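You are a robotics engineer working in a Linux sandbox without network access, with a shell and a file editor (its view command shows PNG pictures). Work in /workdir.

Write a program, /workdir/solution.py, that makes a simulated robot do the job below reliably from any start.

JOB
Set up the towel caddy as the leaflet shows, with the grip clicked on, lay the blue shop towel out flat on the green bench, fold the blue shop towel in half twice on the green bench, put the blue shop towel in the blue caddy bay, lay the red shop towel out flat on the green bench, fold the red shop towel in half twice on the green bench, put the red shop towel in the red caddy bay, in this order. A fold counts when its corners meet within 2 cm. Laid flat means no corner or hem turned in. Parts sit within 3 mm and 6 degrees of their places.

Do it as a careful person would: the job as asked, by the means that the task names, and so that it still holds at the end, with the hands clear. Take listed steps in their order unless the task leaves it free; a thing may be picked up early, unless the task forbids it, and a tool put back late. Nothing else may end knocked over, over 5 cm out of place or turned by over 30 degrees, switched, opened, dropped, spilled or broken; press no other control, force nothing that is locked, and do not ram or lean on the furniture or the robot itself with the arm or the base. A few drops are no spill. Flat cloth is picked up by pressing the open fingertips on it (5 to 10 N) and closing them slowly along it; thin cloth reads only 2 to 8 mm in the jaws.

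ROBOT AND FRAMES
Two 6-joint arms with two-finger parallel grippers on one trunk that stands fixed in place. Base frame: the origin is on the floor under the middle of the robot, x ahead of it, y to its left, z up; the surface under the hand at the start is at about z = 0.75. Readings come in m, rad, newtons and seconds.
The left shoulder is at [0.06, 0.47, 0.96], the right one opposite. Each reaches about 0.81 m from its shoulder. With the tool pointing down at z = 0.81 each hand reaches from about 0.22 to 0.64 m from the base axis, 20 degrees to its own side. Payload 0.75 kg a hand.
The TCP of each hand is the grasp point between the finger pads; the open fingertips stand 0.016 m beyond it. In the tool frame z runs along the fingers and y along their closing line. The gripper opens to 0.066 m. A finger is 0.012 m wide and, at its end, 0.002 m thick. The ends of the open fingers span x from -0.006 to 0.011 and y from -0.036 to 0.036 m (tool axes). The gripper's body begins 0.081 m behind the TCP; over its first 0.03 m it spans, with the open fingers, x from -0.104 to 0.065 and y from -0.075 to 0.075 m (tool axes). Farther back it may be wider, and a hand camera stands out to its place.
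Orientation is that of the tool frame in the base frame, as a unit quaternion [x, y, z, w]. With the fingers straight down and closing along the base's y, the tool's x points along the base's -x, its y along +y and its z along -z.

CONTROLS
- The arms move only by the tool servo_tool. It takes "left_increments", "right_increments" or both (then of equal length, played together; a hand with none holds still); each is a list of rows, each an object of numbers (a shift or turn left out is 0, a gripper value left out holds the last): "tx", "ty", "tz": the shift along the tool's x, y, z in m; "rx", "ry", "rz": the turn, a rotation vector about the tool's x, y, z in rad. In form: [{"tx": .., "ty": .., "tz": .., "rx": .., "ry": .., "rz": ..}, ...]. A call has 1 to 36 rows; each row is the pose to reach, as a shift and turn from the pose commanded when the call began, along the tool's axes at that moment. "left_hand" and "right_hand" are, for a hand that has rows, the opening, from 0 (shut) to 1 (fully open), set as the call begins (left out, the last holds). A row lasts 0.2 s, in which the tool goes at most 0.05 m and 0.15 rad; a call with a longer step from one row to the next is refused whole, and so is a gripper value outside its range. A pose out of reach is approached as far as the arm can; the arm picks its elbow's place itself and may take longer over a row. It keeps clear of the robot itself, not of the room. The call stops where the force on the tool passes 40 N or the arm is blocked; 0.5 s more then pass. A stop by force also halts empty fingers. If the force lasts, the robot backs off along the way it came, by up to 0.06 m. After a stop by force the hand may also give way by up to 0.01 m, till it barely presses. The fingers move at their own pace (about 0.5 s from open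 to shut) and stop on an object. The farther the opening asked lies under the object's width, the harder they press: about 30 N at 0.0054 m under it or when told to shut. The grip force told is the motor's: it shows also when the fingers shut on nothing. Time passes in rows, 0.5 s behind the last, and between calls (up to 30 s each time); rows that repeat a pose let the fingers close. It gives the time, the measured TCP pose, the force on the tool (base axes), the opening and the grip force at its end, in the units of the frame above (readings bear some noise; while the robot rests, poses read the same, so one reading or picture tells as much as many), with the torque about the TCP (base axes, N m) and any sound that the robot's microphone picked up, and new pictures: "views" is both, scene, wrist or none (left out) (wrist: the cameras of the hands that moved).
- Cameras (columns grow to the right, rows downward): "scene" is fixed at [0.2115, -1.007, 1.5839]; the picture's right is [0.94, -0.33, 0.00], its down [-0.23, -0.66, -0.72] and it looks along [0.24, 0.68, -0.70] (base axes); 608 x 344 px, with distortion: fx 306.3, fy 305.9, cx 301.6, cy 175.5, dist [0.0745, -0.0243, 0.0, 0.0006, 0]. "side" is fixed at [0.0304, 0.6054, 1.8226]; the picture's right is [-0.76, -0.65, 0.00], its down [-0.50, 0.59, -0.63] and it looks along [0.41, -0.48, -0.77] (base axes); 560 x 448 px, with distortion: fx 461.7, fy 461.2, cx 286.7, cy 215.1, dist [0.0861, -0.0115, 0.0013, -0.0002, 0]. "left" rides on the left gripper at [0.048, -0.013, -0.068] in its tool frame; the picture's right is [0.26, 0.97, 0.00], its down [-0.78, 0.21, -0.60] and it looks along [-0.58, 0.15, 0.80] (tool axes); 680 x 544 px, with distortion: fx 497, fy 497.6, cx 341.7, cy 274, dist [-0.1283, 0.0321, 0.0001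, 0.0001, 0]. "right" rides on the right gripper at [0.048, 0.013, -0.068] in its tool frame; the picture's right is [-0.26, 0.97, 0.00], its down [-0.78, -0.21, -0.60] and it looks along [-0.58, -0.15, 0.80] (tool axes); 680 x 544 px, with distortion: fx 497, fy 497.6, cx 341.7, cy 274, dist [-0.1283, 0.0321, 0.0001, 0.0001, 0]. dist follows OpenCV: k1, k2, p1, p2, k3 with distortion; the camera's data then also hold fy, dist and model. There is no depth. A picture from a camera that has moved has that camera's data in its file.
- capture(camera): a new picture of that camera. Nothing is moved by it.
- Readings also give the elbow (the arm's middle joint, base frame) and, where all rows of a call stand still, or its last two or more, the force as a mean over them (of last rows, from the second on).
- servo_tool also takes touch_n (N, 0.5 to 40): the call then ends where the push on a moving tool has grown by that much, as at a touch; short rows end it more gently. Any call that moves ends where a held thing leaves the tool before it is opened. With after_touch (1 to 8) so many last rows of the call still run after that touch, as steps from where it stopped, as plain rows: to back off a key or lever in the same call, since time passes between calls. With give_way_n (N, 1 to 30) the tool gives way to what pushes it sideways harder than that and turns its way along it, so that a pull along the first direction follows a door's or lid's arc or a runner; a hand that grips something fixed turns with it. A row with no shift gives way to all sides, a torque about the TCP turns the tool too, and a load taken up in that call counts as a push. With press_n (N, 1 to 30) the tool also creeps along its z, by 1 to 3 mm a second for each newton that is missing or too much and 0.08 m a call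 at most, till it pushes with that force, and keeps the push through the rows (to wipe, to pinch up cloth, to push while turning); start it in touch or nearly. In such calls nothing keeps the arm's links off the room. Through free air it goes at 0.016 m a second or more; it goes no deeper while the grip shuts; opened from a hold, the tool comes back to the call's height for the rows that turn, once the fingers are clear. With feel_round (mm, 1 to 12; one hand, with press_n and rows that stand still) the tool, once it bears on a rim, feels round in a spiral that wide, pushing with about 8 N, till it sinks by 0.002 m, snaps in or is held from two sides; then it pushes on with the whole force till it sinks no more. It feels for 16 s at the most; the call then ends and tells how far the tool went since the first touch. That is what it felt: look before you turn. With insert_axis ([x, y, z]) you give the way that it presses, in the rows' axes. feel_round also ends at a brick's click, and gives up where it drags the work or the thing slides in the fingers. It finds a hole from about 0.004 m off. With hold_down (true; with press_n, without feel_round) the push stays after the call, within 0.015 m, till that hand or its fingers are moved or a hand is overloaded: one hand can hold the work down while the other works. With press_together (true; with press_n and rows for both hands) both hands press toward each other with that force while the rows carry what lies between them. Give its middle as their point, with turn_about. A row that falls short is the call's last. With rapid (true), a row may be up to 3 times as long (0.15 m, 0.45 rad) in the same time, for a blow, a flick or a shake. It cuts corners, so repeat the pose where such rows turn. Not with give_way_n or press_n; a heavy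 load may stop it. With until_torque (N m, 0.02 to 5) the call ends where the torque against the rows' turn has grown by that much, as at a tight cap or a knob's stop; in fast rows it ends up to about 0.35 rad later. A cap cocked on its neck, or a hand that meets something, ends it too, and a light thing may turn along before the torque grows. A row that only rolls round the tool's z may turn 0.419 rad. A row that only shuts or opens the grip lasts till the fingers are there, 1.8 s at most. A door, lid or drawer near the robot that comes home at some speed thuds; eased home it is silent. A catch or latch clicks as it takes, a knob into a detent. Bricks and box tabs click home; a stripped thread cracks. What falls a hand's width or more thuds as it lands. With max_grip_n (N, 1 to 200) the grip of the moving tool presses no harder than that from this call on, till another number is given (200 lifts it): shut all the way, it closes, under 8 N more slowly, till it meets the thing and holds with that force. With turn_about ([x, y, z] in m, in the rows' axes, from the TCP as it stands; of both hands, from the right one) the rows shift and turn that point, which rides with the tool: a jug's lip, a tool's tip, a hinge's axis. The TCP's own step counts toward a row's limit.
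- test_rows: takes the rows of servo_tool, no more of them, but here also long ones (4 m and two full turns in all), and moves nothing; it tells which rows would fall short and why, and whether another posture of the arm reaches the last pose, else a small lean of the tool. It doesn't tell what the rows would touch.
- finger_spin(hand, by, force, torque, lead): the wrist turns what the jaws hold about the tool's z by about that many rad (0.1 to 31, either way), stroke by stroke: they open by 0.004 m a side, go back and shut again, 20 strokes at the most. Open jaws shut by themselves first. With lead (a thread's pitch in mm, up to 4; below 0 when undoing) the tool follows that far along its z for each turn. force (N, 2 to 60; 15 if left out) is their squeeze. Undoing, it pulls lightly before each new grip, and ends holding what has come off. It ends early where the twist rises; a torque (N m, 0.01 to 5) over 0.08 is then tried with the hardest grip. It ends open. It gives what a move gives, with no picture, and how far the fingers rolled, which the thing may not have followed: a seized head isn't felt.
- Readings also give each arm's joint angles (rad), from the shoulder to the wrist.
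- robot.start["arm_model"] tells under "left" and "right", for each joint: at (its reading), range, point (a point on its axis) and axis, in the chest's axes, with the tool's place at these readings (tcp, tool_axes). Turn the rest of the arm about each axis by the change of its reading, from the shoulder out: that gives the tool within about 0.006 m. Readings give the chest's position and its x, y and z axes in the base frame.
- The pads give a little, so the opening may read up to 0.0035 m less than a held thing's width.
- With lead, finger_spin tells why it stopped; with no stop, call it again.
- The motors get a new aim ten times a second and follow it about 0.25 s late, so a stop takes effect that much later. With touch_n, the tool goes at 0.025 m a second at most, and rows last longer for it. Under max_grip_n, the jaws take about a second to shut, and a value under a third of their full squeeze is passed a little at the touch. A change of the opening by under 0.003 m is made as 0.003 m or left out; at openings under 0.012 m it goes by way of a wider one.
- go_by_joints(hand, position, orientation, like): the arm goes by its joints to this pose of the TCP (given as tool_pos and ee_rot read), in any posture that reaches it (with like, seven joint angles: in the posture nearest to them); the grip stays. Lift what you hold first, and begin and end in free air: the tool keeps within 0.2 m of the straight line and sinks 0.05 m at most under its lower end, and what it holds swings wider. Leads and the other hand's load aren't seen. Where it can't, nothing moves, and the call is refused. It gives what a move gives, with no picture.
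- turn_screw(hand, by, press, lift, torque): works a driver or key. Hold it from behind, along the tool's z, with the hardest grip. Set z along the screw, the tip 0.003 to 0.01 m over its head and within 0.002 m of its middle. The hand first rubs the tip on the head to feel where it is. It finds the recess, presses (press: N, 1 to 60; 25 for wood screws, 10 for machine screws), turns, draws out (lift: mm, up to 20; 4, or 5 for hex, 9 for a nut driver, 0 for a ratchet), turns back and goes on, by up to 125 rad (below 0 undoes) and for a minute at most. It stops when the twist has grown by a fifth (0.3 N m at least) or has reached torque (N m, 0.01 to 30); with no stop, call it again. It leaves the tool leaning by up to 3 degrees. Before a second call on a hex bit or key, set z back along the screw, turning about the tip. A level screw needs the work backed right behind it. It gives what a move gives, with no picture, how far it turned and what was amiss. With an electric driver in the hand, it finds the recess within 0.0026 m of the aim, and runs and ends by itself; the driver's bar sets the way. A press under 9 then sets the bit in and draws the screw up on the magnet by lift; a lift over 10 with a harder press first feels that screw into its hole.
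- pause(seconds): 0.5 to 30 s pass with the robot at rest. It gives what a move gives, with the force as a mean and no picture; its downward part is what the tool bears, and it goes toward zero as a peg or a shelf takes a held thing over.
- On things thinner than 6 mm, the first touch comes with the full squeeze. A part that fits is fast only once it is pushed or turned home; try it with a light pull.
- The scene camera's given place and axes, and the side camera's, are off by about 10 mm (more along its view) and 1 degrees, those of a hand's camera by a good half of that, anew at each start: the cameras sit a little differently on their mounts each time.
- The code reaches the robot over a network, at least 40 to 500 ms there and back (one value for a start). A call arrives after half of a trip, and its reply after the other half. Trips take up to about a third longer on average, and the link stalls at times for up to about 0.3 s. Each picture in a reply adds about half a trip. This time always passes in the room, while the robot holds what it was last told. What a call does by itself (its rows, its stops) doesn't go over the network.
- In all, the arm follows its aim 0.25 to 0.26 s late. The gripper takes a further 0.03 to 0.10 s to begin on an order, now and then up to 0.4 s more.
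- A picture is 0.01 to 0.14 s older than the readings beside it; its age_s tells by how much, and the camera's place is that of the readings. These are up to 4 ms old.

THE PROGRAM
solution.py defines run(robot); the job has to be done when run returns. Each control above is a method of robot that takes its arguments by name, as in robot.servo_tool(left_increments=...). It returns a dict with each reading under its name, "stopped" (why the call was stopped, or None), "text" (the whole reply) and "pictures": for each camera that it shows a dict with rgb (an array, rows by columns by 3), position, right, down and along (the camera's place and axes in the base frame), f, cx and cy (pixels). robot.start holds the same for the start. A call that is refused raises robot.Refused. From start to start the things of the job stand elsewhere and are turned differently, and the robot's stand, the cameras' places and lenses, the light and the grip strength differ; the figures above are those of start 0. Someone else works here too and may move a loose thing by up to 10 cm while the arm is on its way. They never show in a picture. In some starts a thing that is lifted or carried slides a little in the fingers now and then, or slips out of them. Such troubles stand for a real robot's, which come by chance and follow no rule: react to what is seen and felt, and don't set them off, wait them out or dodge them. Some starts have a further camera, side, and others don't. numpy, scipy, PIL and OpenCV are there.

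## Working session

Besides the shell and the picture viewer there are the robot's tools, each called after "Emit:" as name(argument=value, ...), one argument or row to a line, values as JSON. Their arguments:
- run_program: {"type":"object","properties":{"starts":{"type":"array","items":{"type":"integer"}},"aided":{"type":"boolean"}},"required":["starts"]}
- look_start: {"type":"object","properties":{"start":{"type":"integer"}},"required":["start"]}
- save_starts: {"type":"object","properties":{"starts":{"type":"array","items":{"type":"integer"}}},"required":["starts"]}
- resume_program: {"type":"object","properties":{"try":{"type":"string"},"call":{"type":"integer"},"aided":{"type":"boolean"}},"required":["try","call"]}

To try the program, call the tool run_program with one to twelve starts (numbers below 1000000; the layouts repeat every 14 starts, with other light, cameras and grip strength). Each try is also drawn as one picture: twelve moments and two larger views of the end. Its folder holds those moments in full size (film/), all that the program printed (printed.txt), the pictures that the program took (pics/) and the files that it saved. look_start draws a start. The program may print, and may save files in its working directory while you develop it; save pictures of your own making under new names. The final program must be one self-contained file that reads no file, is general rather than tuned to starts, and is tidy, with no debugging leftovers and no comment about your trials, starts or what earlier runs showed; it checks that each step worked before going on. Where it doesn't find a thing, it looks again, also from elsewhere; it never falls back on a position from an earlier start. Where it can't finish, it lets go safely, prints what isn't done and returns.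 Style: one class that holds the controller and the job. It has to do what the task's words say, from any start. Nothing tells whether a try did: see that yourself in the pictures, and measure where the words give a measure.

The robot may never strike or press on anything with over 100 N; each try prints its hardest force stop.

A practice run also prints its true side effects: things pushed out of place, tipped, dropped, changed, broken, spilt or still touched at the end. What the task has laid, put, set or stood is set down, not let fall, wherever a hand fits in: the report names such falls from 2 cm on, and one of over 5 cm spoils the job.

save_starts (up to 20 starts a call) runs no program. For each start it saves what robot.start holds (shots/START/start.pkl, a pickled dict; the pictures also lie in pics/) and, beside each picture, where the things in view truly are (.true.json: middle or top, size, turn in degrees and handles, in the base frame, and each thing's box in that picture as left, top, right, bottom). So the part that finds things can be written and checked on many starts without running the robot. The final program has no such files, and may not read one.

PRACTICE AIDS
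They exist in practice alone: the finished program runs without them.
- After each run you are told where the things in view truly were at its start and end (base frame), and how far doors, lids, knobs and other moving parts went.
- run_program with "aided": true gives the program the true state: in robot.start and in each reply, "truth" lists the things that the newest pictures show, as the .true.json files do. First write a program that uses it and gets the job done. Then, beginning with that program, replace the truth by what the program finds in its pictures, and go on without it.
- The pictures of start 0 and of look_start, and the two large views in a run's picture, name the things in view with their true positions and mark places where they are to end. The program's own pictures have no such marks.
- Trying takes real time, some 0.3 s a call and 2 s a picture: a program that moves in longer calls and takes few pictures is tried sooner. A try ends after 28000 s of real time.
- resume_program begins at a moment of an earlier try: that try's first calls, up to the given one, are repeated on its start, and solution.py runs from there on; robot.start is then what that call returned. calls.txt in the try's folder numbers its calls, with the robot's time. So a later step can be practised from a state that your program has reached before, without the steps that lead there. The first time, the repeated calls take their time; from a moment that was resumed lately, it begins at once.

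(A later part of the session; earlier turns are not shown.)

```bash
cd /workdir; sed -n 240,312p src/p7_towel.py; cat exp9.py; cat full.py; cat devrun.py | head -120
```

```text
        return towel, self.corners_of(towel, tips) if misses.max() < 0.05 else None

    def tease(self, towel, corners):
        """Draws out the first of these corners that a hand can reach. Returns the towel as it then lies."""
        for corner in corners:
            route = corner.point + np.outer([0.009, -0.02, -0.05], corner.inward)
            ahead = np.linalg.norm(towel.points - corner.point + 0.04 * corner.inward, axis=2) < 0.025
            if towel.ground[ahead].mean() > 0.85 and route[0][0] > 0.26:
                for hand in HANDS[::1 if corner.point[1] > WORK[1] else -1]:
                    paths = self.plan_tow({hand: route})
                    if paths:
                        return self.tow(towel, paths)
        return towel

    def lay_out(self, grips, way):
        """Lifts the held hem till the towel hangs, draws it taut and lays it down away from the robot (way 1)
        or toward it (-1)."""
        def route(stops, half):
            pitch = 0.2 + 7 * max(0.0, 0.1 - half) * (len(grips) - 1)
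            return {hand: [fingertips_over((x, WORK[1] + side * half),
                                           turn([0, -far * (way < 0), 0]) @ hand_down(-side * np.pi / 2, pitch + 0.5 * far),
                                           height)
                           for run, height in stops for x in [WORK[0] + way * run]
                           for far in [np.clip(x - 0.35, 0, 1) * (0.3 + 7 * height)]]
                    for hand in grips for side in [1 if hand == "left" else -1]}

        widest = (SIDE / 2 - TUNE.inset - 0.001) * (len(grips) - 1)
        half = min(self.half_span(grips), widest)
        start = {hand: self.pose(hand) for hand in grips}
        if not self.carry({hand: [raised(pose, 0.07)] for hand, pose in start.items()}, 0.1):
            self.log("lost early", [self.width(hand) for hand in grips])
            self.move({hand: raised(pose, 0.006) for hand, pose in start.items()}, 0.1)
            return
        self.carry(route(LIFT[:1], half), 0.2)
        while half < widest and half - self.half_span(grips) < 0.004:
            half = min(half + 0.006, widest)
            self.follow({hand: stops * 2 for hand, stops in route(LIFT[:1], half).items()})
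            self.log("taut", half * 1000, self.half_span(grips) * 1000)
        half = min(half, self.half_span(grips) + 0.003)
        self.carry(route(LIFT[1:], half), 0.2)
        self.log("hanging", half * 1000, [self.width(hand) for hand in grips])
        self.hold(list(grips), 3)
        self.carry(route(LAY, half), 0.15)
        self.laid = way * heading(0.0)

    def grip_in_caddy(self, towel):
        """A grip in the middle of a towel that lies in or on the caddy, away from the walls. None if it lies clear."""
        u, v, _ = np.moveaxis(np.abs((towel.points - self.caddy[0]) @ self.caddy[1]), 2, 0)
        beyond = np.maximum(u - CADDY_U, v - CADDY_V)
        if (towel.inner & (beyond < -0.01)).sum() < 2500:
            return None
        free = (beyond < -0.035) & (u > 0.08) | (beyond > 0.03)
        k = np.unravel_index(np.argmax(ndimage.distance_transform_edt(towel.inner) * free), free.shape)
        along, inward, _ = self.caddy[1].T
        return self.plan_grips({"right": (at(towel.points[k], (FLOOR + 0.002) * (beyond[k] < 0)), along, inward)})

    def offer_hem(self, towel, boldness):
        """Moves the towel till both hands can take one of its hems.

        Returns it as it then lies, the grips (None if it came to none) and the way in which to lay it.
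        """
        def turn_for(left, right):
            return wrap(-np.pi / 2 - bearing(right.point - left.point))

        way = 0
        if np.linalg.norm(towel.centre - WORK) > 0.15:
            corners, way = self.choose_hem(towel) or (None, 0)
            towel = self.tease(towel, self.corners_of(towel)[:1])
            towel = self.slide_towel(towel, towel.centre, WORK - [0.015, 0, 0], way and np.clip(turn_for(*corners), -1.15, 1.15))
        for _ in range(3):
            corners, way = self.choose_hem(towel, boldness, way) or (None, 0)
            if not corners:
                break
from exp6 import *
class Exp9(Dev):
    variants=None
    def snap(s,tag):
        p=s.robot.capture(camera='right')['pictures']['right']['rgb']; cv2.imwrite(f'w_{s.colour}_{s.colour[0]}{tag}_r.png',np.ascontiguousarray(p[::-1,::-1,::-1]))
    second=False
    def pinch(s,towel,grips,bite,plies=1):
        s.second=plies==2; return super().pinch(towel,grips,bite,plies)
    def mark(s,part):
        if isinstance(part,str) and part=='seed': s.snap('seed')
        else: super().mark(part)
    def truth(s,tag):
        if tag=='hanging' and not s.second: return
        super().truth(tag)
        if s.second and tag in('pinched',): s.snap(tag)
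    def put_away(s,c):
        v=s.variants(c); vars(TUNE).update(v); s.log('VARIANT',c,v); return super().put_away(c)
from devrun import *
K=int(os.getcwd().split('start')[-1]) if 'start' in os.getcwd() else 0
def full(robot,assemble=True,colours=('blue','red'),cls=Dev):
    s=cls(Counting(robot)); s.has_side='side' in robot.start['pictures']; s.robot.truth=robot.start.get('truth')
    s.log('TUNE',vars(TUNE)); s.calibrate(); s.save('cal')
    if assemble:
        try: s.set_up_caddy()
        except JobError as e: s.log('ASSEMBLY FAILED',e)
    for c in colours:
        try: s.put_away(c); s.log('DONE',c)
        except JobError as e:
            s.log('TOWEL FAILED',c,e)
            for h in HANDS: s.park(h)
            if c=='blue': break
    for h in HANDS: s.park(h)
import sys,pickle,time,os; sys.path.insert(0,'/workdir')
from job import *
del run
import job
np.set_printoptions(linewidth=200,suppress=True,precision=4,legacy='1.25')
r=np.radians
SKIP=('left_','right_','chest','time_s','stops so','left joints allow','right joints allow')
class Counting:
    """robot proxy that counts calls"""
    def __init__(s,robot,n=0): s._r=robot; s.n=n; s.start=robot.start; s.Refused=robot.Refused; s.truth=None; s.t=0
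    def __getattr__(s,k):
        f=getattr(s._r,k)
        def g(*a,**kw):
            s.n+=1; o=f(*a,**kw)
            if o.get('truth'): s.truth=o['truth']
            s.t=o.get('time_s',s.t)
            odd=[l[:400] for l in o.get('text','').split('\n') if l and not l.startswith(SKIP)]
            if odd and k not in ('capture','test_rows'): print(f'[{s.n}] TEXT',odd,file=open('log.txt','a'))
            return o
        return g
def tidy(x):
    if isinstance(x,np.ndarray): return tidy(x.tolist())
    if isinstance(x,(list,tuple)): return [tidy(y) for y in x]
    if isinstance(x,dict): return {k:tidy(y) for k,y in x.items()}
    if isinstance(x,(float,np.floating)): return float(f'{x:.3g}') if abs(x)<1 and abs(x)>=5e-4 else round(float(x),1)
    return x
class Dev(TowelJob):
    def log(s,*a):
        with open('log.txt','a') as f: print(f'[{s.robot.n} {s.robot.t:.0f}s]',*map(tidy,a),file=f)
    def save(s,name):
        d={k:v for k,v in s.__dict__.items() if k not in ('robot','state')}
        pickle.dump((d,s.robot.n),open(name+'.pkl','wb')); s.log('saved',name,'call',s.robot.n,time.strftime('%H:%M:%S'))
    @classmethod
    def load(c,robot,f):
        d,n=pickle.load(open(f,'rb')); s=c.__new__(c); s.chance=np.random.default_rng(0); s.__dict__.update(d); s.robot=Counting(robot,n); s.state=robot.start; return s
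    def follow(s,paths,*a,**k):
        o=super().follow(paths,*a,**k)
        m={h:gap(p[-1],s.pose(h)) for h,p in paths.items()}
        if o or any(np.abs(x[:3]).max()>.005 for x in m.values()): s.log('MISS',o,{h:(x[:3]*1000).round().tolist() for h,x in m.items()})
        return o
    def rel(s,pose):
        p=compose(invert(s.caddy),pose); return (p[0]*1000).round(1).tolist(),np.degrees(turn_of(p[1])).round(1).tolist()
    def txt(s): return txt(s)
    def seen(s,towel,views):
        t=s.robot.truth and s.true(towel.colour+' shop towel'); q=s.quad_of(towel)
        s.log('SEEN',towel.colour,'area',towel.area/SIDE**2,'sides',(q.sides*1000).round().astype(int),'curl',(q.curls*1000).round().astype(int),'bend',(q.bends*1000).round().astype(int),
              'TRUE',t and ((np.array(t['own_corners'])*1000-[0,0,750]).round().astype(int),t['lies_open'],t['top_z'],'maxd',round(1000*max(np.linalg.norm(np.subtract(a,b)) for a in t['own_corners'] for b in t['own_corners']))))
        cv2.imwrite(f'o_{s.robot.n:03d}.png',draw_towel(s,towel,views,t)); return towel
    def truth(s,tag):
        if not s.robot.truth: return
        s.robot.capture(camera='side' if s.has_side else 'scene')
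        c=getattr(s,'colour','blue'); t=s.true(c+' shop towel')
        if t:
            C=np.array(t['own_corners'])*1000-[0,0,750]
            s.log('TRUE',tag,C.round().astype(int),t['lies_open'],t['top_z'],'maxd',round(max(np.linalg.norm(a-b) for a in C for b in C)))
    has_side=False
    def find_towel(s,c,*a): s.colour=c; return super().find_towel(c,*a)
    def mark(s,part): s.save(getattr(part,'name',part).replace(' ','_'))
    def look(s,hand):
        v=super().look(hand); os.makedirs('views',exist_ok=True)
        pickle.dump((strip(v),s.caddy,getattr(s,'held',None),s.robot.truth),open(f'views/{s.robot.n:03d}.pkl','wb')); return v
    def true(s,name):
        T=s.robot.truth; T=T['things'] if isinstance(T,dict) else T
        for t in T:
            if t['name']==name: return t
import traceback
def guarded(f):
    def run(robot):
        try: f(robot)
        except Exception:
            open('log.txt','a').write(traceback.format_exc()); print('FAILED see log')
    return run
def tw(s,c='blue',cam='side'):
    o=s.robot.capture(camera=cam); t=s.true(c+' shop towel')
    s.log(c,t and (t['own_corners'],t['lies_open'],t['top_z'])); return t
def tip_pose(point,R,h=0.0):
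    return (at(point,h)-R@[0.0039,0,0.0155],R)
def pinch(s,grips,opening=0.5,force=7,**kw):
    s.move({h:(p[0]+0.03*UP,p[1]) for h,p in grips.items()},grip={h:opening for h in grips})
    paths={h:[(p[0]+z*UP,p[1]) for z in (0.018,0.008,0.002,0,0,0,0)] for h,p in grips.items()}
    s.follow(paths,forces={h:np.outer([0,0,0,.4,.8,1,1],-force*UP) for h in grips})
    for h in grips: s.log(h,'pressed',gap(grips[h],s.pose(h))*1000,s.state[h+'_contact_force'])
    s.hold(list(grips),1,grip={h:0 for h in grips},**kw)
    for h in grips: s.log(h,'shut',gap(grips[h],s.pose(h))*1000,s.width(h),s.state[h+'_gripper_force'])
def ortho(views,centre,half=0.24,step=0.0008,h=0.001):
    G=grid(np.array(centre[:2])-half,np.array(centre[:2])+half,step,h); acc=0; w=0
    for v in views:
        px=pixels_of(v,G); m=(sample(v.masks['seen'],px)>0.99)*(1.0 if v is views[0] else 1e-3)+1e-7; acc=acc+sample(v.rgb,px)*m[...,None]; w=w+m
    return np.ascontiguousarray(np.clip(acc/w[...,None],0,255).astype(np.uint8)[::-1,::-1,::-1])
def snap(s,hand,centre,c='blue',d=0.42,half=0.24,two=False):
    centre=at(centre,0); V=[]
    for spin in (3,-1.5 if hand=='right' else 1.5)[:1+two]:
        s.jump(hand,s.vantage(hand,centre,d,(0,0),spin)); V.append(s.look(hand))
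    step=half/300; im=ortho(V,centre,half,step); t=s.robot.truth and s.true(c+' shop towel')
    if t:
        s.log(c,t['own_corners'],t['lies_open'],t['top_z'])
        for k,p in enumerate(t['own_corners']):
            u=(int((centre[1]+half-p[1])/step),int((centre[0]+half-p[0])/step)); cv2.circle(im,u,3,(0,255,255),1); cv2.putText(im,str(k),(u[0]+6,u[1]),0,0.4,(0,255,255))
    cv2.imwrite(f'o_{s.robot.n:03d}.png',im); return t
def corners(s,c='blue'):
    C=np.array(s.true(c+' shop towel')['own_corners']); C[:,2]=.75; return C
def two(x,z,half,yc=0.0,lean=0,pitch=10):
    """both hands holding a hem along y, closing along x; lean>0: fingers point to +x. x,z are of the fingertips"""
    out={}
    for h,sd in (('left',1),('right',-1)):
        R=turn([0,-r(lean),0])@hand_down(-sd*np.pi/2,r(pitch)); out[h]=tip_pose([x,yc+sd*half],R,z)
    return out
def seq(*L): return {h:[l[h] for l in L] for h in L[0]}
def hemgrips(A,B,inward,inset=0.016,w=0.03,out=0.004,pitch=10):
    """A left corner, B right corner"""
    G={}; e=unit(B-A); n=np.cross(UP,e); n*=np.sign(n@inward)
    for h,P,d in (('left',A,e),('right',B,-e)):
        G[h]=tip_pose(P+d*inset+n*(w/2-out),hand_down(bearing(d),r(pitch)))
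    return G
def scoop(s,h,edge_pt,n,R0,w=0.036,out=0.008,tilt=0,force=4,steps=4,still=1.0,log=True):
    """edge_pt on the hem, n inward. R0 vertical hand with tool y along +-n. tilt>0: fingers point inward."""
    R=turn(np.cross(n,UP)*r(tilt))@R0; y=R[:,1]*np.sign(R[:,1]@n)
    def at_width(wk):
        outer=at(edge_pt,0)+n*(-out+(w-wk)*(0.5+0.5*still)*np.cos(r(tilt)))
        return (outer+y*wk/2-R@[.0039,0,.0155]+UP*.002*np.sin(r(tilt)),R)
```

```bash
cd /workdir; cat src/p5_caddy.py
```

```text
    # ----------------------------------------------------------------------- caddy

    def view_caddy(self, u, v, distance, yaw, pitch):
        """The right hand's view of a place in the caddy's frame, or None where it has no way there."""
        mount = self.arms["right"].mount
        rotation = hand_down(np.radians(yaw), np.radians(pitch)) @ mount[1]
        pose = compose(self.caddy, compose(((u, v, 0.03) - distance * rotation[:, 2], rotation), invert(mount)))
        return self.look("right") if self.clear_of_room(pose) and self.try_jump("right", pose) else None

    def place_caddy(self, pose):
        self.caddy = (at(pose[0], 0), turn([0, 0, bearing(pose[1][:, 0])]))

    def track_caddy(self, view, reaches=(16, 8, 4, 3)):
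        """Brings the caddy's place up to date from a view. Tells whether enough of it showed."""
        fit = self.fit_model(view, self.caddy, self.caddy_edges, reaches, [0.003, 0.003, 1e-5, 1e-4, 1e-4, 0.01])
        if not fit or fit.support < max(40, 0.6 * fit.traced):
            return False
        self.place_caddy(fit.pose)
        return True

    def survey(self, places):
        """Views of places in and round the caddy, with the caddy's own place checked first."""
        for _ in range(3):
            views = list(filter(None, (self.view_caddy(*place) for place in places)))
            sights = [sight for view in views for sight in [self.sight_caddy(view, self.caddy, 0)] if sight]
            sight = max(sights, key=lambda sight: sight.support, default=None)
            if sight and sight.support > 90 and self.track_caddy(sight.view):
                return views
            self.place_caddy(self.find_caddy().pose)
        raise JobError("the caddy is not to be seen")

    def sight_part(self, part, view, guess, spread, reaches=(24, 12, 6, 4, 3), any_colour=False):
        """The fit of a part near a guessed pose, with the share of its silhouette that was found."""
        fit = self.fit_model(view, guess, lambda eye: self.part_edges(part, eye, any_colour), reaches, spread)
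        if fit:
            points = np.concatenate([line.points for line in self.part_edges(part, fit.camera[0])])
            in_sight = sample(view.masks["seen"], project(view, fit.camera, points)[None]).sum()
            fit.share = fit.support / max(in_sight, 0.5 * len(points))
        return fit

    def resight_part(self, part, view, guess, spread, wide):
        """The fit of a part that is most likely still at the guess; it is sought widely only if that fits better."""
        near = self.sight_part(part, view, guess, np.divide(spread, 5), (7, 4, 3))
        far = self.sight_part(part, view, guess, spread, (wide, wide // 2, 8, 4, 3))
        return far if far and far.share > max(0.55, near.share + 0.25 if near else 0) else near

    @staticmethod
    def colour_on(part, view, pose):
        """How much of the part's top has the part's colour, if it is at this pose; None if that is out of sight."""
        (half, _), (_, height) = part.outline[-2:]
        top = [(u * part.thick, v * half, height - 0.005) for u in (-0.25, 0, 0.25) for v in np.linspace(-0.75, 0.75, 9)]
        pixels = project(view, compose(invert(pose), view.camera), top)[None]
        seen = sample(view.masks["seen"], pixels)
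        return (seen * sample(view.masks[part.colour], pixels)).sum() / seen.sum() if seen.mean() > 0.4 else None

    def search_part(self, part, views):
        """Rough poses at which the views show the part standing."""
        step, height, length = 0.002, part.outline[1][1], 2 * part.outline[0][0]
        points = grid((0.16, -0.66), (0.72, 0.1), step, FLOOR + height)
        votes = []
        for view in views:
            pixels = pixels_of(view, points)
            vote = sample(view.masks["seen"], pixels) * (2 * sample(view.masks[part.colour], pixels) - 1)
            if part.colour in LABELS:
                drop = (view.camera[0][2] - BENCH_Z - FLOOR) / (view.camera[0][2] - points[0, 0, 2])
                behind = (view.camera[0] + drop * (points - view.camera[0]) - self.caddy[0]) @ self.caddy[1]
                vote[(np.abs(behind[..., 0] - LABELS[part.colour]) < 0.028) & (np.abs(behind[..., 1]) < 0.058)
                     & (vote > 0)] = 0.3
            votes.append(vote)
        least = np.min(votes, 0)
        shape = np.where(least < -0.5, -1, np.max(votes, 0)).astype(np.float32)
        x, y = np.mgrid[-55:56, -55:56] * step
        yaws, scores = bearing(self.caddy[1][:, 0]) + np.arange(-15, 15) * np.pi / 30, []
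        for yaw in yaws:
            beyond = np.maximum(np.abs(x * np.cos(yaw) + y * np.sin(yaw)) - part.thick / 2,
                                np.abs(y * np.cos(yaw) - x * np.sin(yaw)) - length / 2)
            core, ring = beyond < 0, (beyond > 0.002) & (beyond < 0.01)
            scores.append(cv2.filter2D(shape, -1, core / core.sum() - 0.7 * ring / ring.sum()))
        score, best, poses = np.max(scores, 0), np.argmax(scores, 0), []
        for _ in range(3):
            k = np.unravel_index(score.argmax(), score.shape)
            inside = (np.abs((points[k] - self.caddy[0]) @ self.caddy[1])[:2] < [CADDY_U, CADDY_V]).all()
            poses.append((at(points[k], FLOOR * inside), turn([0, 0, yaws[best[k]]])))
            score[np.linalg.norm(points - points[k], axis=2) < 0.02] = -1
        return poses

    def find_part(self, part):
        """The pose at which the part stands."""
        for places in SURVEYS:
            views = self.survey(places)
            guesses = self.search_part(part, views)
            if part is DIVIDER:
                guesses.append(compose(self.caddy, placed(*SPARE_SLOT)))
            fits = [self.sight_part(part, view, guess, STANDING) for guess in guesses for view in views]
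            self.log(part.name, "find", [fit and round(float(fit.share), 2) for fit in fits])
            fits = [fit for fit in fits if fit and all(
                colour is None or colour > 0.6 for colour in (self.colour_on(part, view, fit.pose) for view in views))]
            best = max(fits, key=lambda fit: fit.share, default=None)
            self.log(part.name, "best", best and self.rel(best.pose))
            if best and best.share > 0.4:
                return best.pose
        raise JobError(f"the {part.name} is not to be seen")

    @staticmethod
    def grasp_of(part):
        """The tool's pose on the part, in the part's frame."""
        return fingertips_at((0, 0, part.hold), hand_down(0.0 if part.by_ends else np.pi / 2, part.pitch))

    @staticmethod
    def play_of(part):
        """The freedoms in which a held part may lie off its place between the fingers."""
        return np.array([1, 0, 1, 0, 1, 0] if part.by_ends else [0, 1, 1, 1, 0, 0])

    def holds(self, part):
        size = 2 * part.outline[0][0] if part.by_ends else part.thick
        return abs(self.width("right") - size + 0.001) < 0.003

    def pick_part(self, part, pose, fixed):
        """Takes the part and lifts it clear of the caddy's rim. Tells whether it is held.

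        fixed says that the part sits in the caddy's slots or on its wall, and so goes with the caddy.
        """
        grasp, inside = self.grasp_of(part), compose(invert(self.caddy), pose)
        self.jump("right", raised(compose(pose, grasp), 0.12))
        self.move({"right": raised(compose(pose, grasp), 0.06)}, grip={"right": 1.0})
        view = self.look("right")
        if fixed:
            if not self.track_caddy(view) and part is DIVIDER:
                return False
            pose = compose(self.caddy, inside)
        else:
            fit = self.resight_part(part, view, pose, STANDING, 24)
            self.log("hover", fit and (fit.share, fit.support, self.rel(fit.pose)))
            if fit and fit.share > 0.6:
                pose = fit.pose
            elif not fit or fit.share < 0.2 or (self.colour_on(part, view, pose) or 0) < 0.8:
                return False
        goal = compose(pose, grasp)
        self.move({"right": raised(goal, 0.035)}, grip={"right": 1.0 if part.by_ends else (part.thick + 0.016) / JAW})
        self.move({"right": goal}, speed=0.08, rest=1)
        self.hold(["right"], grip={"right": 0.0}, max_grip_n=200)
        self.log("shut", self.width("right"), self.rel(compose(self.pose("right"), invert(grasp))))
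        shift = gap(placed(), compose(grasp, compose(invert(self.pose("right")), pose)))
        self.held = compose(invert(grasp), nudge(placed(), shift * self.play_of(part)))
        if self.holds(part):
            self.move({"right": raised(goal, RIM + 0.005)}, speed=0.08)
        return self.holds(part)

    def part_at(self, part, u=0.0, v=0.0, z=0.0, lean=0.0):
        """The tool's pose that has the held part this far off its seat."""
        offset = (np.add(part.seat, (u, v, z)), turn([0, lean, 0]))
        return compose(compose(self.caddy, offset), invert(self.held))

    @staticmethod
    def silhouette(part, view, pose, margin):
        """The pixels that the part covers at this pose."""
        body = [(u * (part.thick / 2 + margin), side * (v + margin), z + margin * np.sign(z - 0.001))
                for v, z in part.outline for u in (-1, 1) for side in (-1, 1)]
        pixels = np.clip(project(view, compose(invert(pose), view.camera), body), -3000, 3000)
        return cv2.fillConvexPoly(np.zeros(view.rgb.shape[:2], np.uint8), cv2.convexHull(pixels.astype(np.int32)), 1) > 0

    def sight_held(self, part, view, bumped):
        """Brings the held part's pose in the tool frame up to date; a bumped clip may have swung between the pads."""
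        def match(pose):
            inside = self.silhouette(part, view, pose, 0.0) & (view.masks["seen"] > 0)
            return 2 * (inside & coloured).sum() - inside.sum()

        guess = compose(view.tool, self.held)
        coloured = cv2.morphologyEx(view.masks[part.colour], cv2.MORPH_CLOSE, np.ones((15, 15))) > 0
        if bumped and part.by_ends:
            best = max((compose(compose(view.tool, (PAD, turn([0, angle, 0]))), compose((-PAD, np.eye(3)), self.held))
                        for angle in np.linspace(0, 2.3 * part.lean, 21)), key=match)
            guess = best if match(best) > 1.15 * match(guess) else guess
        spread = np.where(self.play_of(part), [0.003] * 3 + [0.08] * 3, [0.0001] * 3 + [0.001] * 3)
        fit = self.resight_part(part, view, guess, spread, 48)
        self.log("held", fit and fit.share, fit and gap(placed(), compose(invert(compose(view.tool, self.held)), fit.pose)) * 1000)
        self.held = compose(invert(view.tool), fit.pose if fit and fit.share > 0.55 else guess)

    def carry_part(self, part, bumped):
        """Brings the held part over its seat, by way of a look at the caddy and at the part in the fingers."""
        u, v, z = compose(invert(self.caddy), compose(self.pose("right"), self.held))[0] - part.seat
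        crossing = part.by_ends and (part.pause != 0 or u * part.seat[0] < -0.8 * part.seat[0] ** 2)
        over = max(z, (0.105 if crossing else RIM + 0.012) - part.seat[2], part.entry + 0.02)
        self.move({"right": [self.part_at(part, u, v, over), self.part_at(part, part.pause, 0, over)]}, speed=0.15)
        view = self.look("right")
        self.sight_held(part, view, bumped)
        hidden = self.silhouette(part, view, compose(view.tool, self.held), 0.002)
        for mask in view.masks.values():
            mask[hidden] = 0
        before = self.caddy
        tracked = self.track_caddy(view)
        self.log("track", tracked, gap(before, self.caddy) * 1000)
        self.move({"right": [self.part_at(part, z=over), self.part_at(part, part.beside, 0, part.entry + 0.018, part.lean)]},
                  speed=0.1)
        self.move({"right": self.part_at(part, part.beside, 0, part.entry + 0.003, part.lean)}, speed=0.025)

    def insert_part(self, part, aside):
        """Feels the held part into its place: it sways across the caddy, slides along it and straightens up.

        Tells whether it went in.
        """
        beside, lean, push = part.beside, part.lean, part.feel
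        rim, ledge = part.entry - 0.002, part.entry - part.notch - 0.0006
        keys = [(0, beside, 0, rim + 0.004, lean, 0), (3, beside, 0, rim, lean, 1)]
        keys += [(5 + 2 * k, beside, sway, rim, lean, 2) for k, sway in enumerate((0.002, -0.002, 0.0013, -0.001, 0))]
        keys += [(15, beside, 0, ledge, lean, push), (21, -beside, 0, ledge, lean, push),
                 (26, -0.5 * beside, 0, ledge - 0.001, 0, push), (27, -0.4 * beside, 0, ledge - 0.001, 0, push),
                 (31, 0, 0, ledge - 0.008, 0, 1), (32, 0, 0, ledge - 0.008, 0, 1)]
        marks, *columns = zip(*keys)
        u, v, z, lean, push = (np.interp(np.arange(1, marks[-1] + 1), marks, column) for column in columns)
        path = [self.part_at(part, *row) for row in zip(u, v + aside, z, lean)]
        for rows in (slice(0, 15), slice(15, None)):
            stopped = self.follow({"right": path[rows]}, forces={"right": np.outer(push[rows], -UP)})
            short = self.pose("right")[0][2] - path[rows][-1][0][2]
            self.log("entered", stopped, short * 1000, self.state["right_contact_force"], self.width("right"))
            if stopped or short > (0.002 if rows.start else 0.004) or not self.holds(part):
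                return False
        return True

    def press(self, force):
        """Pushes straight down with growing force, till something clicks. Tells whether it did."""
        (x, y, _), rotation = self.arms["right"].goal
        for push in range(4, force + 1, 4):
            pose = (np.array([x, y, self.pose("right")[0][2] - 0.001]), rotation)
            stopped = self.follow({"right": [pose] * 2}, forces={"right": -push * UP})
            self.log("press", push, self.rel((fingertips_of(self.pose("right")), self.caddy[1]))[0], self.state["right_contact_force"])
            clicked = "heard" in self.state["text"]
            if stopped or clicked:
                break
        self.follow({"right": [self.pose("right")]})
        return clicked

    def push_home(self, part):
        """Pushes on the part's top with the shut fingers. Tells whether it clicked."""
        top = np.add(part.seat, (0, 0, part.outline[-1][1] + 0.004))
        pose = compose(self.caddy, fingertips_at(top, hand_down(0.0, part.pitch)))
        self.move({"right": at(self.pose("right")[0], top[2] + 0.04)})
        self.move({"right": raised(pose, 0.02)}, grip={"right": 0.0})
        self.move({"right": pose}, speed=0.06)
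        return self.press(part.push)

    def settle_clip(self, part):
        """Rocks the clip between the loose fingers till it sinks into its notch, and pushes it home."""
        self.hold(["right"], grip={"right": (2 * part.outline[0][0] + 0.003) / JAW})
        pose, across = self.pose("right"), self.caddy[1][:, 1]
        self.follow({"right": [(pose[0] + 0.001 * sway * across, pose[1])
                               for sway in (2, 4, 4, 1, -2, -4, -4, -1, 2, 2.5, 0, -1, 0)]})
        self.hold(["right"], grip={"right": 1.0})
        return self.push_home(part)

    def fit_part(self, part):
        """Puts the held part in its place and lets go of it. Tells whether it clicked."""
        for attempt, aside in enumerate((0.0, 0.0, 0.003, -0.003, 0.006, -0.006)):
            self.carry_part(part, attempt > 0)
            if not self.holds(part):
                return False
            if self.insert_part(part, aside):
                break
            self.move({"right": self.pose("right")[0] + 0.025 * UP}, speed=0.08)
        else:
            raise JobError(f"the {part.name} does not go into its place")
        self.move({"right": self.part_at(part, 0, aside, 0.005 if part.by_ends else 0.002)}, speed=0.05)
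        if part.by_ends:
            return self.settle_clip(part)
        clicked = self.press(part.push)
        self.hold(["right"], grip={"right": (part.thick + 0.02) / JAW})
        return clicked

    def check_seat(self, part):
        """Looks at the part's place. Tells whether the part is there, and whether it sits right."""
        self.move({"right": at(self.pose("right")[0], 0.15)}, grip={"right": max(self.arms["right"].opening, 0.1)})
        self.hold(["right"], grip={"right": 1.0})
        view = self.survey([part.view])[0]
        seat = compose(self.caddy, placed(*part.seat))
        fit = self.sight_part(part, view, seat, [0.0003, 0.002, 0.002, 0.05, 0.005, 0.005], (8, 5, 4), True)
        colour = self.colour_on(part, view, seat) or 0
        off = gap(placed(), compose(invert(seat), fit.pose)) if fit else np.ones(6)
        self.log("seated", part.name, colour, fit and (fit.share, fit.support), off * 1000)
        return colour > 0.55, colour > 0.55 and bool(fit) and fit.share > 0.55 and abs(off[2]) < 0.0025 and abs(off[3]) < 0.05

    def install(self, part):
        there = False
        for attempt in range(6):
            if there and part is GRIP:
                clicked = self.push_home(part)
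            elif there and part.by_ends and attempt % 3:
                grasp = compose(compose(self.caddy, raised(placed(*part.seat), 0.005)), self.grasp_of(part))
                self.jump("right", raised(grasp, 0.08))
                self.move({"right": [raised(grasp, 0.03), grasp]}, speed=0.08)
                clicked = self.settle_clip(part)
            else:
                pose = compose(self.caddy, raised(placed(*part.seat), 0.005)) if there else self.find_part(part)
                parked = np.abs(compose(invert(self.caddy), pose)[0] - SPARE_SLOT).max() < 0.006 and part is DIVIDER
                pose = compose(self.caddy, placed(*SPARE_SLOT)) if parked else pose
                clicked = self.pick_part(part, pose, there or parked) and self.fit_part(part)
                self.hold(["right"], grip={"right": min(1.0, (self.width("right") + 0.012) / JAW)})
            there, right = self.check_seat(part)
            if clicked and there if part is GRIP else right:
                return
        raise JobError(f"the {part.name} is not in its place")

    def set_up_caddy(self):
        for part in PARTS:
            self.install(part)
            self.mark(part)
```

```bash
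cd /workdir; cat src/p2_motion.py; cat src/p6_towel_vision.py
```

```text
    # ------------------------------------------------------------------ kinematics

    def make_arm(self, hand):
        start = self.robot.start
        model = start["arm_model"][hand]
        chest, axes = np.array(start["chest position"]), np.array(start["chest axes"]).T
        limits = np.array(model["range"])[JOINTS]
        tool = Rotation.from_matrix(axes @ np.array(model["tool_axes"]).T).as_matrix()
        return SimpleNamespace(
            home=np.array(model["at"])[JOINTS], low=limits[:, 0], high=limits[:, 1],
            points=chest + np.array(model["point"])[JOINTS] @ axes.T,
            axes=unit(np.array(model["axis"])[JOINTS] @ axes.T),
            tool=(chest + axes @ np.array(model["tcp"]), tool),
            offset=np.zeros(6), base=(np.zeros(3), np.eye(3)), way=np.zeros(6), opening=1.0, lost=True)

    def forward(self, hand, q):
        """The tool's pose and Jacobian at these joint angles."""
        arm = self.arms[hand]
        (shift, rotation), axes, points = arm.base, [], []
        for axis, point, angle in zip(arm.axes, arm.points, q - arm.home):
            axes.append(rotation @ axis)
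            points.append(rotation @ point + shift)
            rotation = rotation @ turn(axis * angle)
            shift = points[-1] - rotation @ point
        pose = compose((shift, rotation), arm.tool)
        axes = np.array(axes)
        return pose, np.vstack([np.cross(axes, pose[0] - np.array(points)).T, axes.T])

    def inverse(self, hand, pose, seed):
        """Joint angles near the seed for this pose, and how far they miss it."""
        q = np.array(seed, float)
        for _ in range(40):
            now, jacobian = self.forward(hand, q)
            miss = gap(now, pose)
            if np.abs(miss).max() < 1e-5:
                break
            step = np.linalg.solve(jacobian.T @ jacobian + 1e-5 * np.eye(6), jacobian.T @ miss)
            q += step * min(1.0, 0.4 / np.abs(step).max())
        return q, np.abs(miss).max()

    def posture(self, hand, pose, margin=0.06):
        """Elbow-up joint angles for this pose, or None where it is not comfortably in reach."""
        arm = self.arms[hand]
        side = np.sign(arm.axes[0][2])
        wrist = pose[0] - 0.2 * pose[1][:, 2] - arm.points[1]
        if np.linalg.norm(wrist) > 0.6 - margin / 8:
            return None
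        azimuth = bearing(wrist)
        roll = wrap(azimuth - bearing(turn([0, 0, -np.pi / 2]) @ pose[1][:, 1]))
        q, miss = self.inverse(hand, pose, [side * azimuth, 0.3, 1.6, 0.0, 1.3, side * roll])
        inside = (q > arm.low + margin).all() and (q < arm.high - margin).all()
        return q if miss < 1e-4 and inside and q[4] > 0.25 else None

    def read_pose(self, hand):
        rotation = Rotation.from_quat(self.state[hand + "_ee_rot"]).as_matrix()
        return compose(self.arms[hand].base, (np.array(self.state[hand + "_tool_pos"]), rotation))

    def joints(self, hand):
        """The true joint angles: the motors' readings plus their calibrated offsets."""
        seed = np.array(self.state[hand + "_joint angles"])[JOINTS]
        return self.inverse(hand, self.read_pose(hand), seed)[0] + self.arms[hand].offset

    def pose(self, hand):
        return self.forward(hand, self.joints(hand))[0]

    def width(self, hand):
        return self.state[hand + "_gripper_width"]

    # ---------------------------------------------------------------------- motion

    @staticmethod
    def lag(q, way):
        """How far each joint rests from its command after moving that way (sag and friction)."""
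        upper, fore, tool = np.sin([q[1] + 0.197, q[1] + q[2], q[1] + q[2] + q[4]])
        rising = [-2.8, -13.8 + 8.9 * upper + 13.5 * fore + 4.9 * tool, -1.0, -2.3, -4.6, -2.9]
        falling = [2.8, 9.5 + 26.4 * upper + 19.2 * fore + 5.1 * tool, 14.5, 2.3, 3.0, 2.9]
        return (np.array(rising) * (1 + way) + np.array(falling) * (1 - way)) / 2000

    def commands(self, hand, path, forces):
        """Poses to command so that the soft arm follows the path and pushes with the forces."""
        arm = self.arms[hand]
        q = anchor = self.joints(hand)
        way, poses = arm.way.copy(), []
        for pose, force in zip(path, forces):
            q, miss = self.inverse(hand, pose, q)
            if miss > 1e-3 or (q < arm.low).any() or (q > arm.high).any():
                raise JobError(f"the {hand} hand cannot reach {np.round(pose[0], 2)}")
            moved = np.abs(q - anchor) > 0.0008
            way[moved], anchor = np.sign(q - anchor)[moved], np.where(moved, q, anchor)
            bend = self.forward(hand, q)[1][:3].T @ force / STIFFNESS
            poses.append(self.forward(hand, q - arm.offset - self.lag(q, way) + bend)[0])
        return poses, way

    def servo(self, commands, grip=None, **options):
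        """Plays commanded poses, as many for each hand. Returns why it stopped early, if it did."""
        queue = [{hand: self.arms[hand].command for hand in commands}]
        for poses in zip(*commands.values()):
            last, row = queue[-1], dict(zip(commands, poses))
            steps = [gap(last[hand], row[hand]) for hand in commands]
            parts = int(max(max(np.linalg.norm(s[:3]) / ROW_SHIFT, np.linalg.norm(s[3:]) / ROW_TURN)
                            for s in steps) / (2.9 if options.get("rapid") else 1)) + 1
            queue += [{hand: blend(last[hand], row[hand], k / parts) for hand in commands}
                      for k in range(1, parts + 1)]
        for first in range(1, len(queue), MAX_ROWS):
            rows, call = queue[first:first + MAX_ROWS], dict(options)
            for hand in commands:
                arm = self.arms[hand]
                shifts = [compose(invert(arm.command), row[hand]) for row in rows]
                call[hand + "_increments"] = [
                    dict(zip(("tx", "ty", "tz", "rx", "ry", "rz"), map(float, (*p, *turn_of(r)))))
                    for p, r in shifts]
                if grip and hand in grip:
                    call[hand + "_hand"] = arm.opening = float(np.clip(grip[hand], 0, 1))
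            self.state = self.robot.servo_tool(**call)
            for hand in commands:
                self.arms[hand].command = rows[-1][hand]
            stopped = self.state["stopped"] or next(
                (news for news in ("out of reach", "commanded pose") if news in self.state["text"]), None)
            if stopped:
                for hand in commands:
                    self.arms[hand].lost = True
                return stopped
        return None

    def jump(self, hand, pose, q=None):
        """Goes by the joints through free air; this also makes the commanded pose known again."""
        arm = self.arms[hand]
        q = self.posture(hand, pose, 0.02) if q is None else q
        if q is None:
            raise JobError(f"the {hand} hand cannot reach {np.round(pose[0], 2)}")
        way = q - self.joints(hand)
        way = np.sign(way) * (np.abs(way) > 0.003)
        motors = q - arm.offset - self.lag(q, way)
        command = self.forward(hand, motors)[0]
        position, rotation = compose(invert(arm.base), command)
        self.state = self.robot.go_by_joints(
            hand=hand, position=position.tolist(), orientation=Rotation.from_matrix(rotation).as_quat().tolist(),
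            like=np.insert(motors, 2, 0.0).tolist())
        arm.command, arm.goal, arm.way, arm.lost = command, pose, way, False

    def try_jump(self, hand, pose):
        """Jumps to the pose if there is a way, and tells whether there was."""
        try:
            self.jump(hand, pose)
        except (JobError, self.robot.Refused):
            return False
        return True

    def follow(self, paths, grip=None, forces=None, **options):
        """Follows one pose a row with each hand. Returns why it stopped early, if it did."""
        commands = {}
        for hand, path in paths.items():
            arm = self.arms[hand]
            if arm.lost:
                self.jump(hand, self.pose(hand), self.joints(hand))
            push = (forces or {}).get(hand, np.zeros(3))
            commands[hand], arm.way = self.commands(hand, path, np.broadcast_to(push, (len(path), 3)))
            arm.goal = path[-1]
        return self.servo(commands, grip, **options)

    def move(self, routes, speed=0.2, rest=0, **options):
        """Eases each hand through its waypoints (poses, or points at the same orientation)."""
        legs = {}
        for hand, route in routes.items():
            legs[hand] = [self.pose(hand)]
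            facing = self.arms[hand].goal[1]
            for stop in route if isinstance(route, list) else [route]:
                facing = stop[1] if isinstance(stop, tuple) else facing
                legs[hand].append(stop if isinstance(stop, tuple) else (np.array(stop, float), facing))
        times = np.max([[max(np.linalg.norm(step[:3]) / speed, np.linalg.norm(step[3:]) / 0.62, 0.01)
                         for step in map(gap, leg[:-1], leg[1:])] for leg in legs.values()], axis=0)
        marks = np.r_[0, np.cumsum(times)]
        count = int(np.ceil(marks[-1] / ROW_TIME)) + 1
        pace = np.minimum(1, np.minimum(np.arange(count) + 0.6, np.arange(count, 0, -1) - 0.4))
        places = np.interp(np.cumsum(pace) / pace.sum() * marks[-1], marks, np.arange(len(marks)))
        paths = {hand: [blend(leg[k], leg[k + 1], place - k)
                        for place in places for k in [min(int(place), len(leg) - 2)]] + [leg[-1]] * rest
                 for hand, leg in legs.items()}
        return self.follow(paths, **options)

    def hold(self, hands, rows=1, **options):
        """Keeps the commanded poses for some rows, as while the fingers move."""
        return self.servo({hand: [self.arms[hand].command] * rows for hand in hands}, **options)


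    # ---------------------------------------------------------------- seeing a towel

    def views_of(self, place, distance=0.42):
        """Views of a place on the bench from three sides; away from the middle, all by the nearer hand."""
        views = []
        for hand, slant in TOWEL_VIEWS:
            hand = hand if abs(place[1] - WORK[1]) < 0.13 else HANDS[int(place[1] < 0)]
            self.park(HANDS[hand == "left"])
            pose = self.vantage(hand, at(place, 0), distance, slant)
            if pose is not None and self.try_jump(hand, pose):
                if self.width(hand) < 0.06:
                    self.hold([hand], grip={hand: 1.0})
                views.append(self.look(hand))
        return views

    @staticmethod
    def votes_for(colour, view, points):
        """1 where the view shows cloth at the points, -1 where it shows the ground, else 0."""
        pixels = pixels_of(view, points)
        seen, cloth, green, wood = (sample(view.masks[kind], pixels) for kind in ("seen", colour, "green", "wood"))
        return cv2.GaussianBlur(seen * (cloth - np.maximum(green, wood) * (1 - cloth)), (0, 0), 0.8)

    def outline_towel(self, colour, views, place, height=0.001):
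        """The towel's footprint and its outline, anticlockwise in steps of a millimetre. None if there is none.

        A raised edge lies elsewhere in each view, a flat one doesn't; blur is that spread, in mm.
        """
        points = grid(np.subtract(place[:2], 0.3), np.add(place[:2], 0.3), 0.001, height)
        votes = np.array([self.votes_for(colour, view, points) for view in views])
        outer = (votes.max(0) > 0.3) & (points[..., 0] < 0.82) & (points[..., 1] < 0.53)
        inner = outer & (votes.min(0) > -0.3)
        most = cv2.morphologyEx((outer & (votes.mean(0) > 0.05)).astype(np.uint8), cv2.MORPH_OPEN, np.ones((3, 3)))
        contour = largest_contour(most)
        if cv2.contourArea(contour) < 8000:
            return None
        hidden = ndimage.binary_dilation(~np.any([sample(view.masks["seen"], pixels_of(view, points)) > 0.5
                                                  for view in views], 0), iterations=2)
        hidden &= cv2.fillConvexPoly(np.zeros_like(most), cv2.convexHull(contour), 1) > 0
        contour, inner, outer = largest_contour(most | hidden), inner | hidden, outer | hidden
        most = cv2.drawContours(np.zeros_like(most), [contour], 0, 1, -1) > 0
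        ring = ndimage.gaussian_filter1d(contour[:, 0, ::-1].astype(float), 1.2, axis=0, mode="wrap")
        lengths = np.r_[0, np.cumsum(np.linalg.norm(np.diff(ring, axis=0, append=ring[:1]), axis=1))]
        ring = np.transpose([np.interp(np.arange(lengths[-1] - 0.5), lengths[:-1], x, period=lengths[-1])
                             for x in ring.T])
        outward = unit(np.roll(ring, -4, 0) - np.roll(ring, 4, 0))[:, ::-1] * [1, -1]
        blur = sum(ndimage.map_coordinates((outer & ~inner).astype(np.float32), (ring + k * outward).T, order=1)
                   for k in range(-7, 8))
        outline = at(points[0, 0], 0) + 0.001 * np.c_[ring + 0.5 * outward, np.zeros(len(ring))]
        return SimpleNamespace(colour=colour, points=points, inner=inner & most, outer=outer, outline=outline,
                               ground=votes.min(0) < -0.5, blur=blur, area=most.sum() * 1e-6, centre=at(points[most].mean(0), 0))

    def find_towel(self, colour, guess=None):
        """Looks for the towel, first where it is expected."""
        for place in ([] if guess is None else [guess]) + TOWEL_PLACES:
            for _ in range(3):
                views = self.views_of(place)
                towel = self.outline_towel(colour, views, place) if views else None
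                if not towel:
                    break
                if np.linalg.norm(towel.centre[:2] - place[:2]) < 0.06 + max(0.0, 0.05 - towel.area):
                    return self.seen(towel, views)
                place = towel.centre
        raise JobError(f"the {colour} towel is not to be seen")

    def unmoved(self, towel, view, point):
        """Whether the view shows the towel round this point as it was mapped."""
        near = np.linalg.norm(towel.points[..., :2] - point[:2], axis=2) < 0.045
        votes = self.votes_for(towel.colour, view, towel.points)
        cloth = votes[near & ndimage.binary_erosion(towel.inner, iterations=4)]
        ground = votes[near & ~ndimage.binary_dilation(towel.outer, iterations=4)]
        self.log("unmoved", len(cloth), (cloth < -0.5).mean(), len(ground), (ground > 0.5).mean() if len(ground) else 0)
        return (cloth < -0.5).sum() <= 0.12 * len(cloth) and (ground > 0.5).sum() <= 0.35 * len(ground) + 150

    @staticmethod
    def corners_of(towel, indices=None):
        """The outline's corners, or these points of it: their legs, and how unlike a flat corner of cloth they are."""
        def shifted(steps):
            return np.roll(towel.outline, -steps, 0)

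        def covered(k, side, leg):
            """How far the outline leaves this leg outward, as it does where the leg runs under another layer."""
            run = towel.outline[(k + side * np.arange(15, 76)) % len(towel.blur)]
            return ((run - run[0]) @ np.cross(leg, side * UP)).max()

        ahead, behind = unit(shifted(22) - shifted(5)), unit(shifted(-22) - shifted(-5))
        sine = np.cross(ahead, behind)[:, 2]
        angle = np.arctan2(sine, (ahead * behind).sum(1)) % (2 * np.pi)
        tips = shifted(5) + ahead * (np.cross(shifted(-5) - shifted(5), behind)[:, 2] / np.maximum(sine, 0.3))[:, None]
        blunt = np.linalg.norm(tips - towel.outline, axis=1)
        tip_blur, leg_blur = (ndimage.uniform_filter1d(towel.blur, size, mode="wrap") for size in (13, 45))
        doubt = np.abs(angle - np.pi / 2) / 0.45 + np.maximum(blunt - 0.002, 0) / 0.003 + tip_blur / 4 + leg_blur / 4
        if indices is None:
            indices = sorted(np.flatnonzero(doubt == ndimage.minimum_filter1d(doubt, 61, mode="wrap")), key=doubt.item)
        return [SimpleNamespace(index=k, point=towel.outline[k], legs={1: ahead[k], -1: behind[k]}, doubt=doubt[k],
                                inward=unit(ahead[k] + behind[k]),
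                                covered={1: covered(k, 1, ahead[k]), -1: covered(k, -1, behind[k])}) for k in indices]

    @staticmethod
    def side_of(towel, start, end):
        """The outline from one of its points to another: its points, span, length and blur, and how it bulges."""
        indices = (start + np.arange((end - start) % len(towel.blur) + 1)) % len(towel.blur)
        points = towel.outline[indices]
        outward = np.cross(unit(points[-1] - points[0]), UP)
        return SimpleNamespace(points=points, span=np.linalg.norm(points[-1] - points[0]), length=0.001 * len(indices),
                               blur=towel.blur[indices].mean(), outward=outward, bulge=(points - points[0]) @ outward)

    def quad_of(self, towel):
        """The towel as a four-sided figure, anticlockwise: the corners where its sides would meet, how far the
        cloth falls short of each, and each side's span and bend."""
        angle = np.radians(cv2.minAreaRect(towel.outline[:, :2].astype(np.float32))[2])
        tips = [int(np.argmax(towel.outline @ heading(angle + (k + 0.5) * np.pi / 2))) for k in range(4)]
        normals, offsets, bends = [], [], []
        for k in range(4):
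            points = self.side_of(towel, tips[k], tips[k - 3]).points[:, :2]
            first, second = (np.median(points[int(a * len(points)):int(b * len(points)) + 1], 0)
                             for a, b in ((0.08, 0.4), (0.6, 0.92)))
            across = angle + (k + 1) * np.pi / 2
            normals.append(heading(across + np.clip(wrap(bearing(second - first) - np.pi / 2 - across), -0.5, 0.5))[:2])
            offsets.append(normals[k] @ (first + second) / 2)
            bends.append(np.percentile(np.abs(points @ normals[k] - offsets[k]), 90))
        corners = np.array([at(np.linalg.solve([normals[k - 1], normals[k]], [offsets[k - 1], offsets[k]]), 0)
                            for k in range(4)])
        inward = unit(towel.centre - corners)
        curls = np.array([((towel.outline - corner) @ way).min() for corner, way in zip(corners, inward)])
        return SimpleNamespace(corners=corners, curls=curls, bends=np.array(bends),
                               sides=np.linalg.norm(np.roll(corners, -1, 0) - corners, axis=1))

    @staticmethod
    def span_of(towel, point, way):
        """How far the towel reaches this way from a point on it."""
        ahead, beside = ((towel.outline - point) @ axis for axis in (way, np.cross(UP, way)))
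        return np.median(ahead[(ahead > 0) & (np.abs(beside) < 0.012)])

    def folds_of(self, towel):
        """How often the towel is neatly folded in half, as far as its outline tells. None if it lies otherwise."""
        quad = self.quad_of(towel)
        if quad.sides.min() > SIDE - 0.03 and towel.area > 0.895 * SIDE ** 2 and quad.bends.max() < 0.0125:
            return 0
        for folds, width in ((1, SIDE), (2, SIDE / 2)):
            if np.abs(np.sort(quad.sides) - [SIDE / 2 - 0.01, SIDE / 2 - 0.005, width, width]).max() < 0.022:
                return folds
        return None
```

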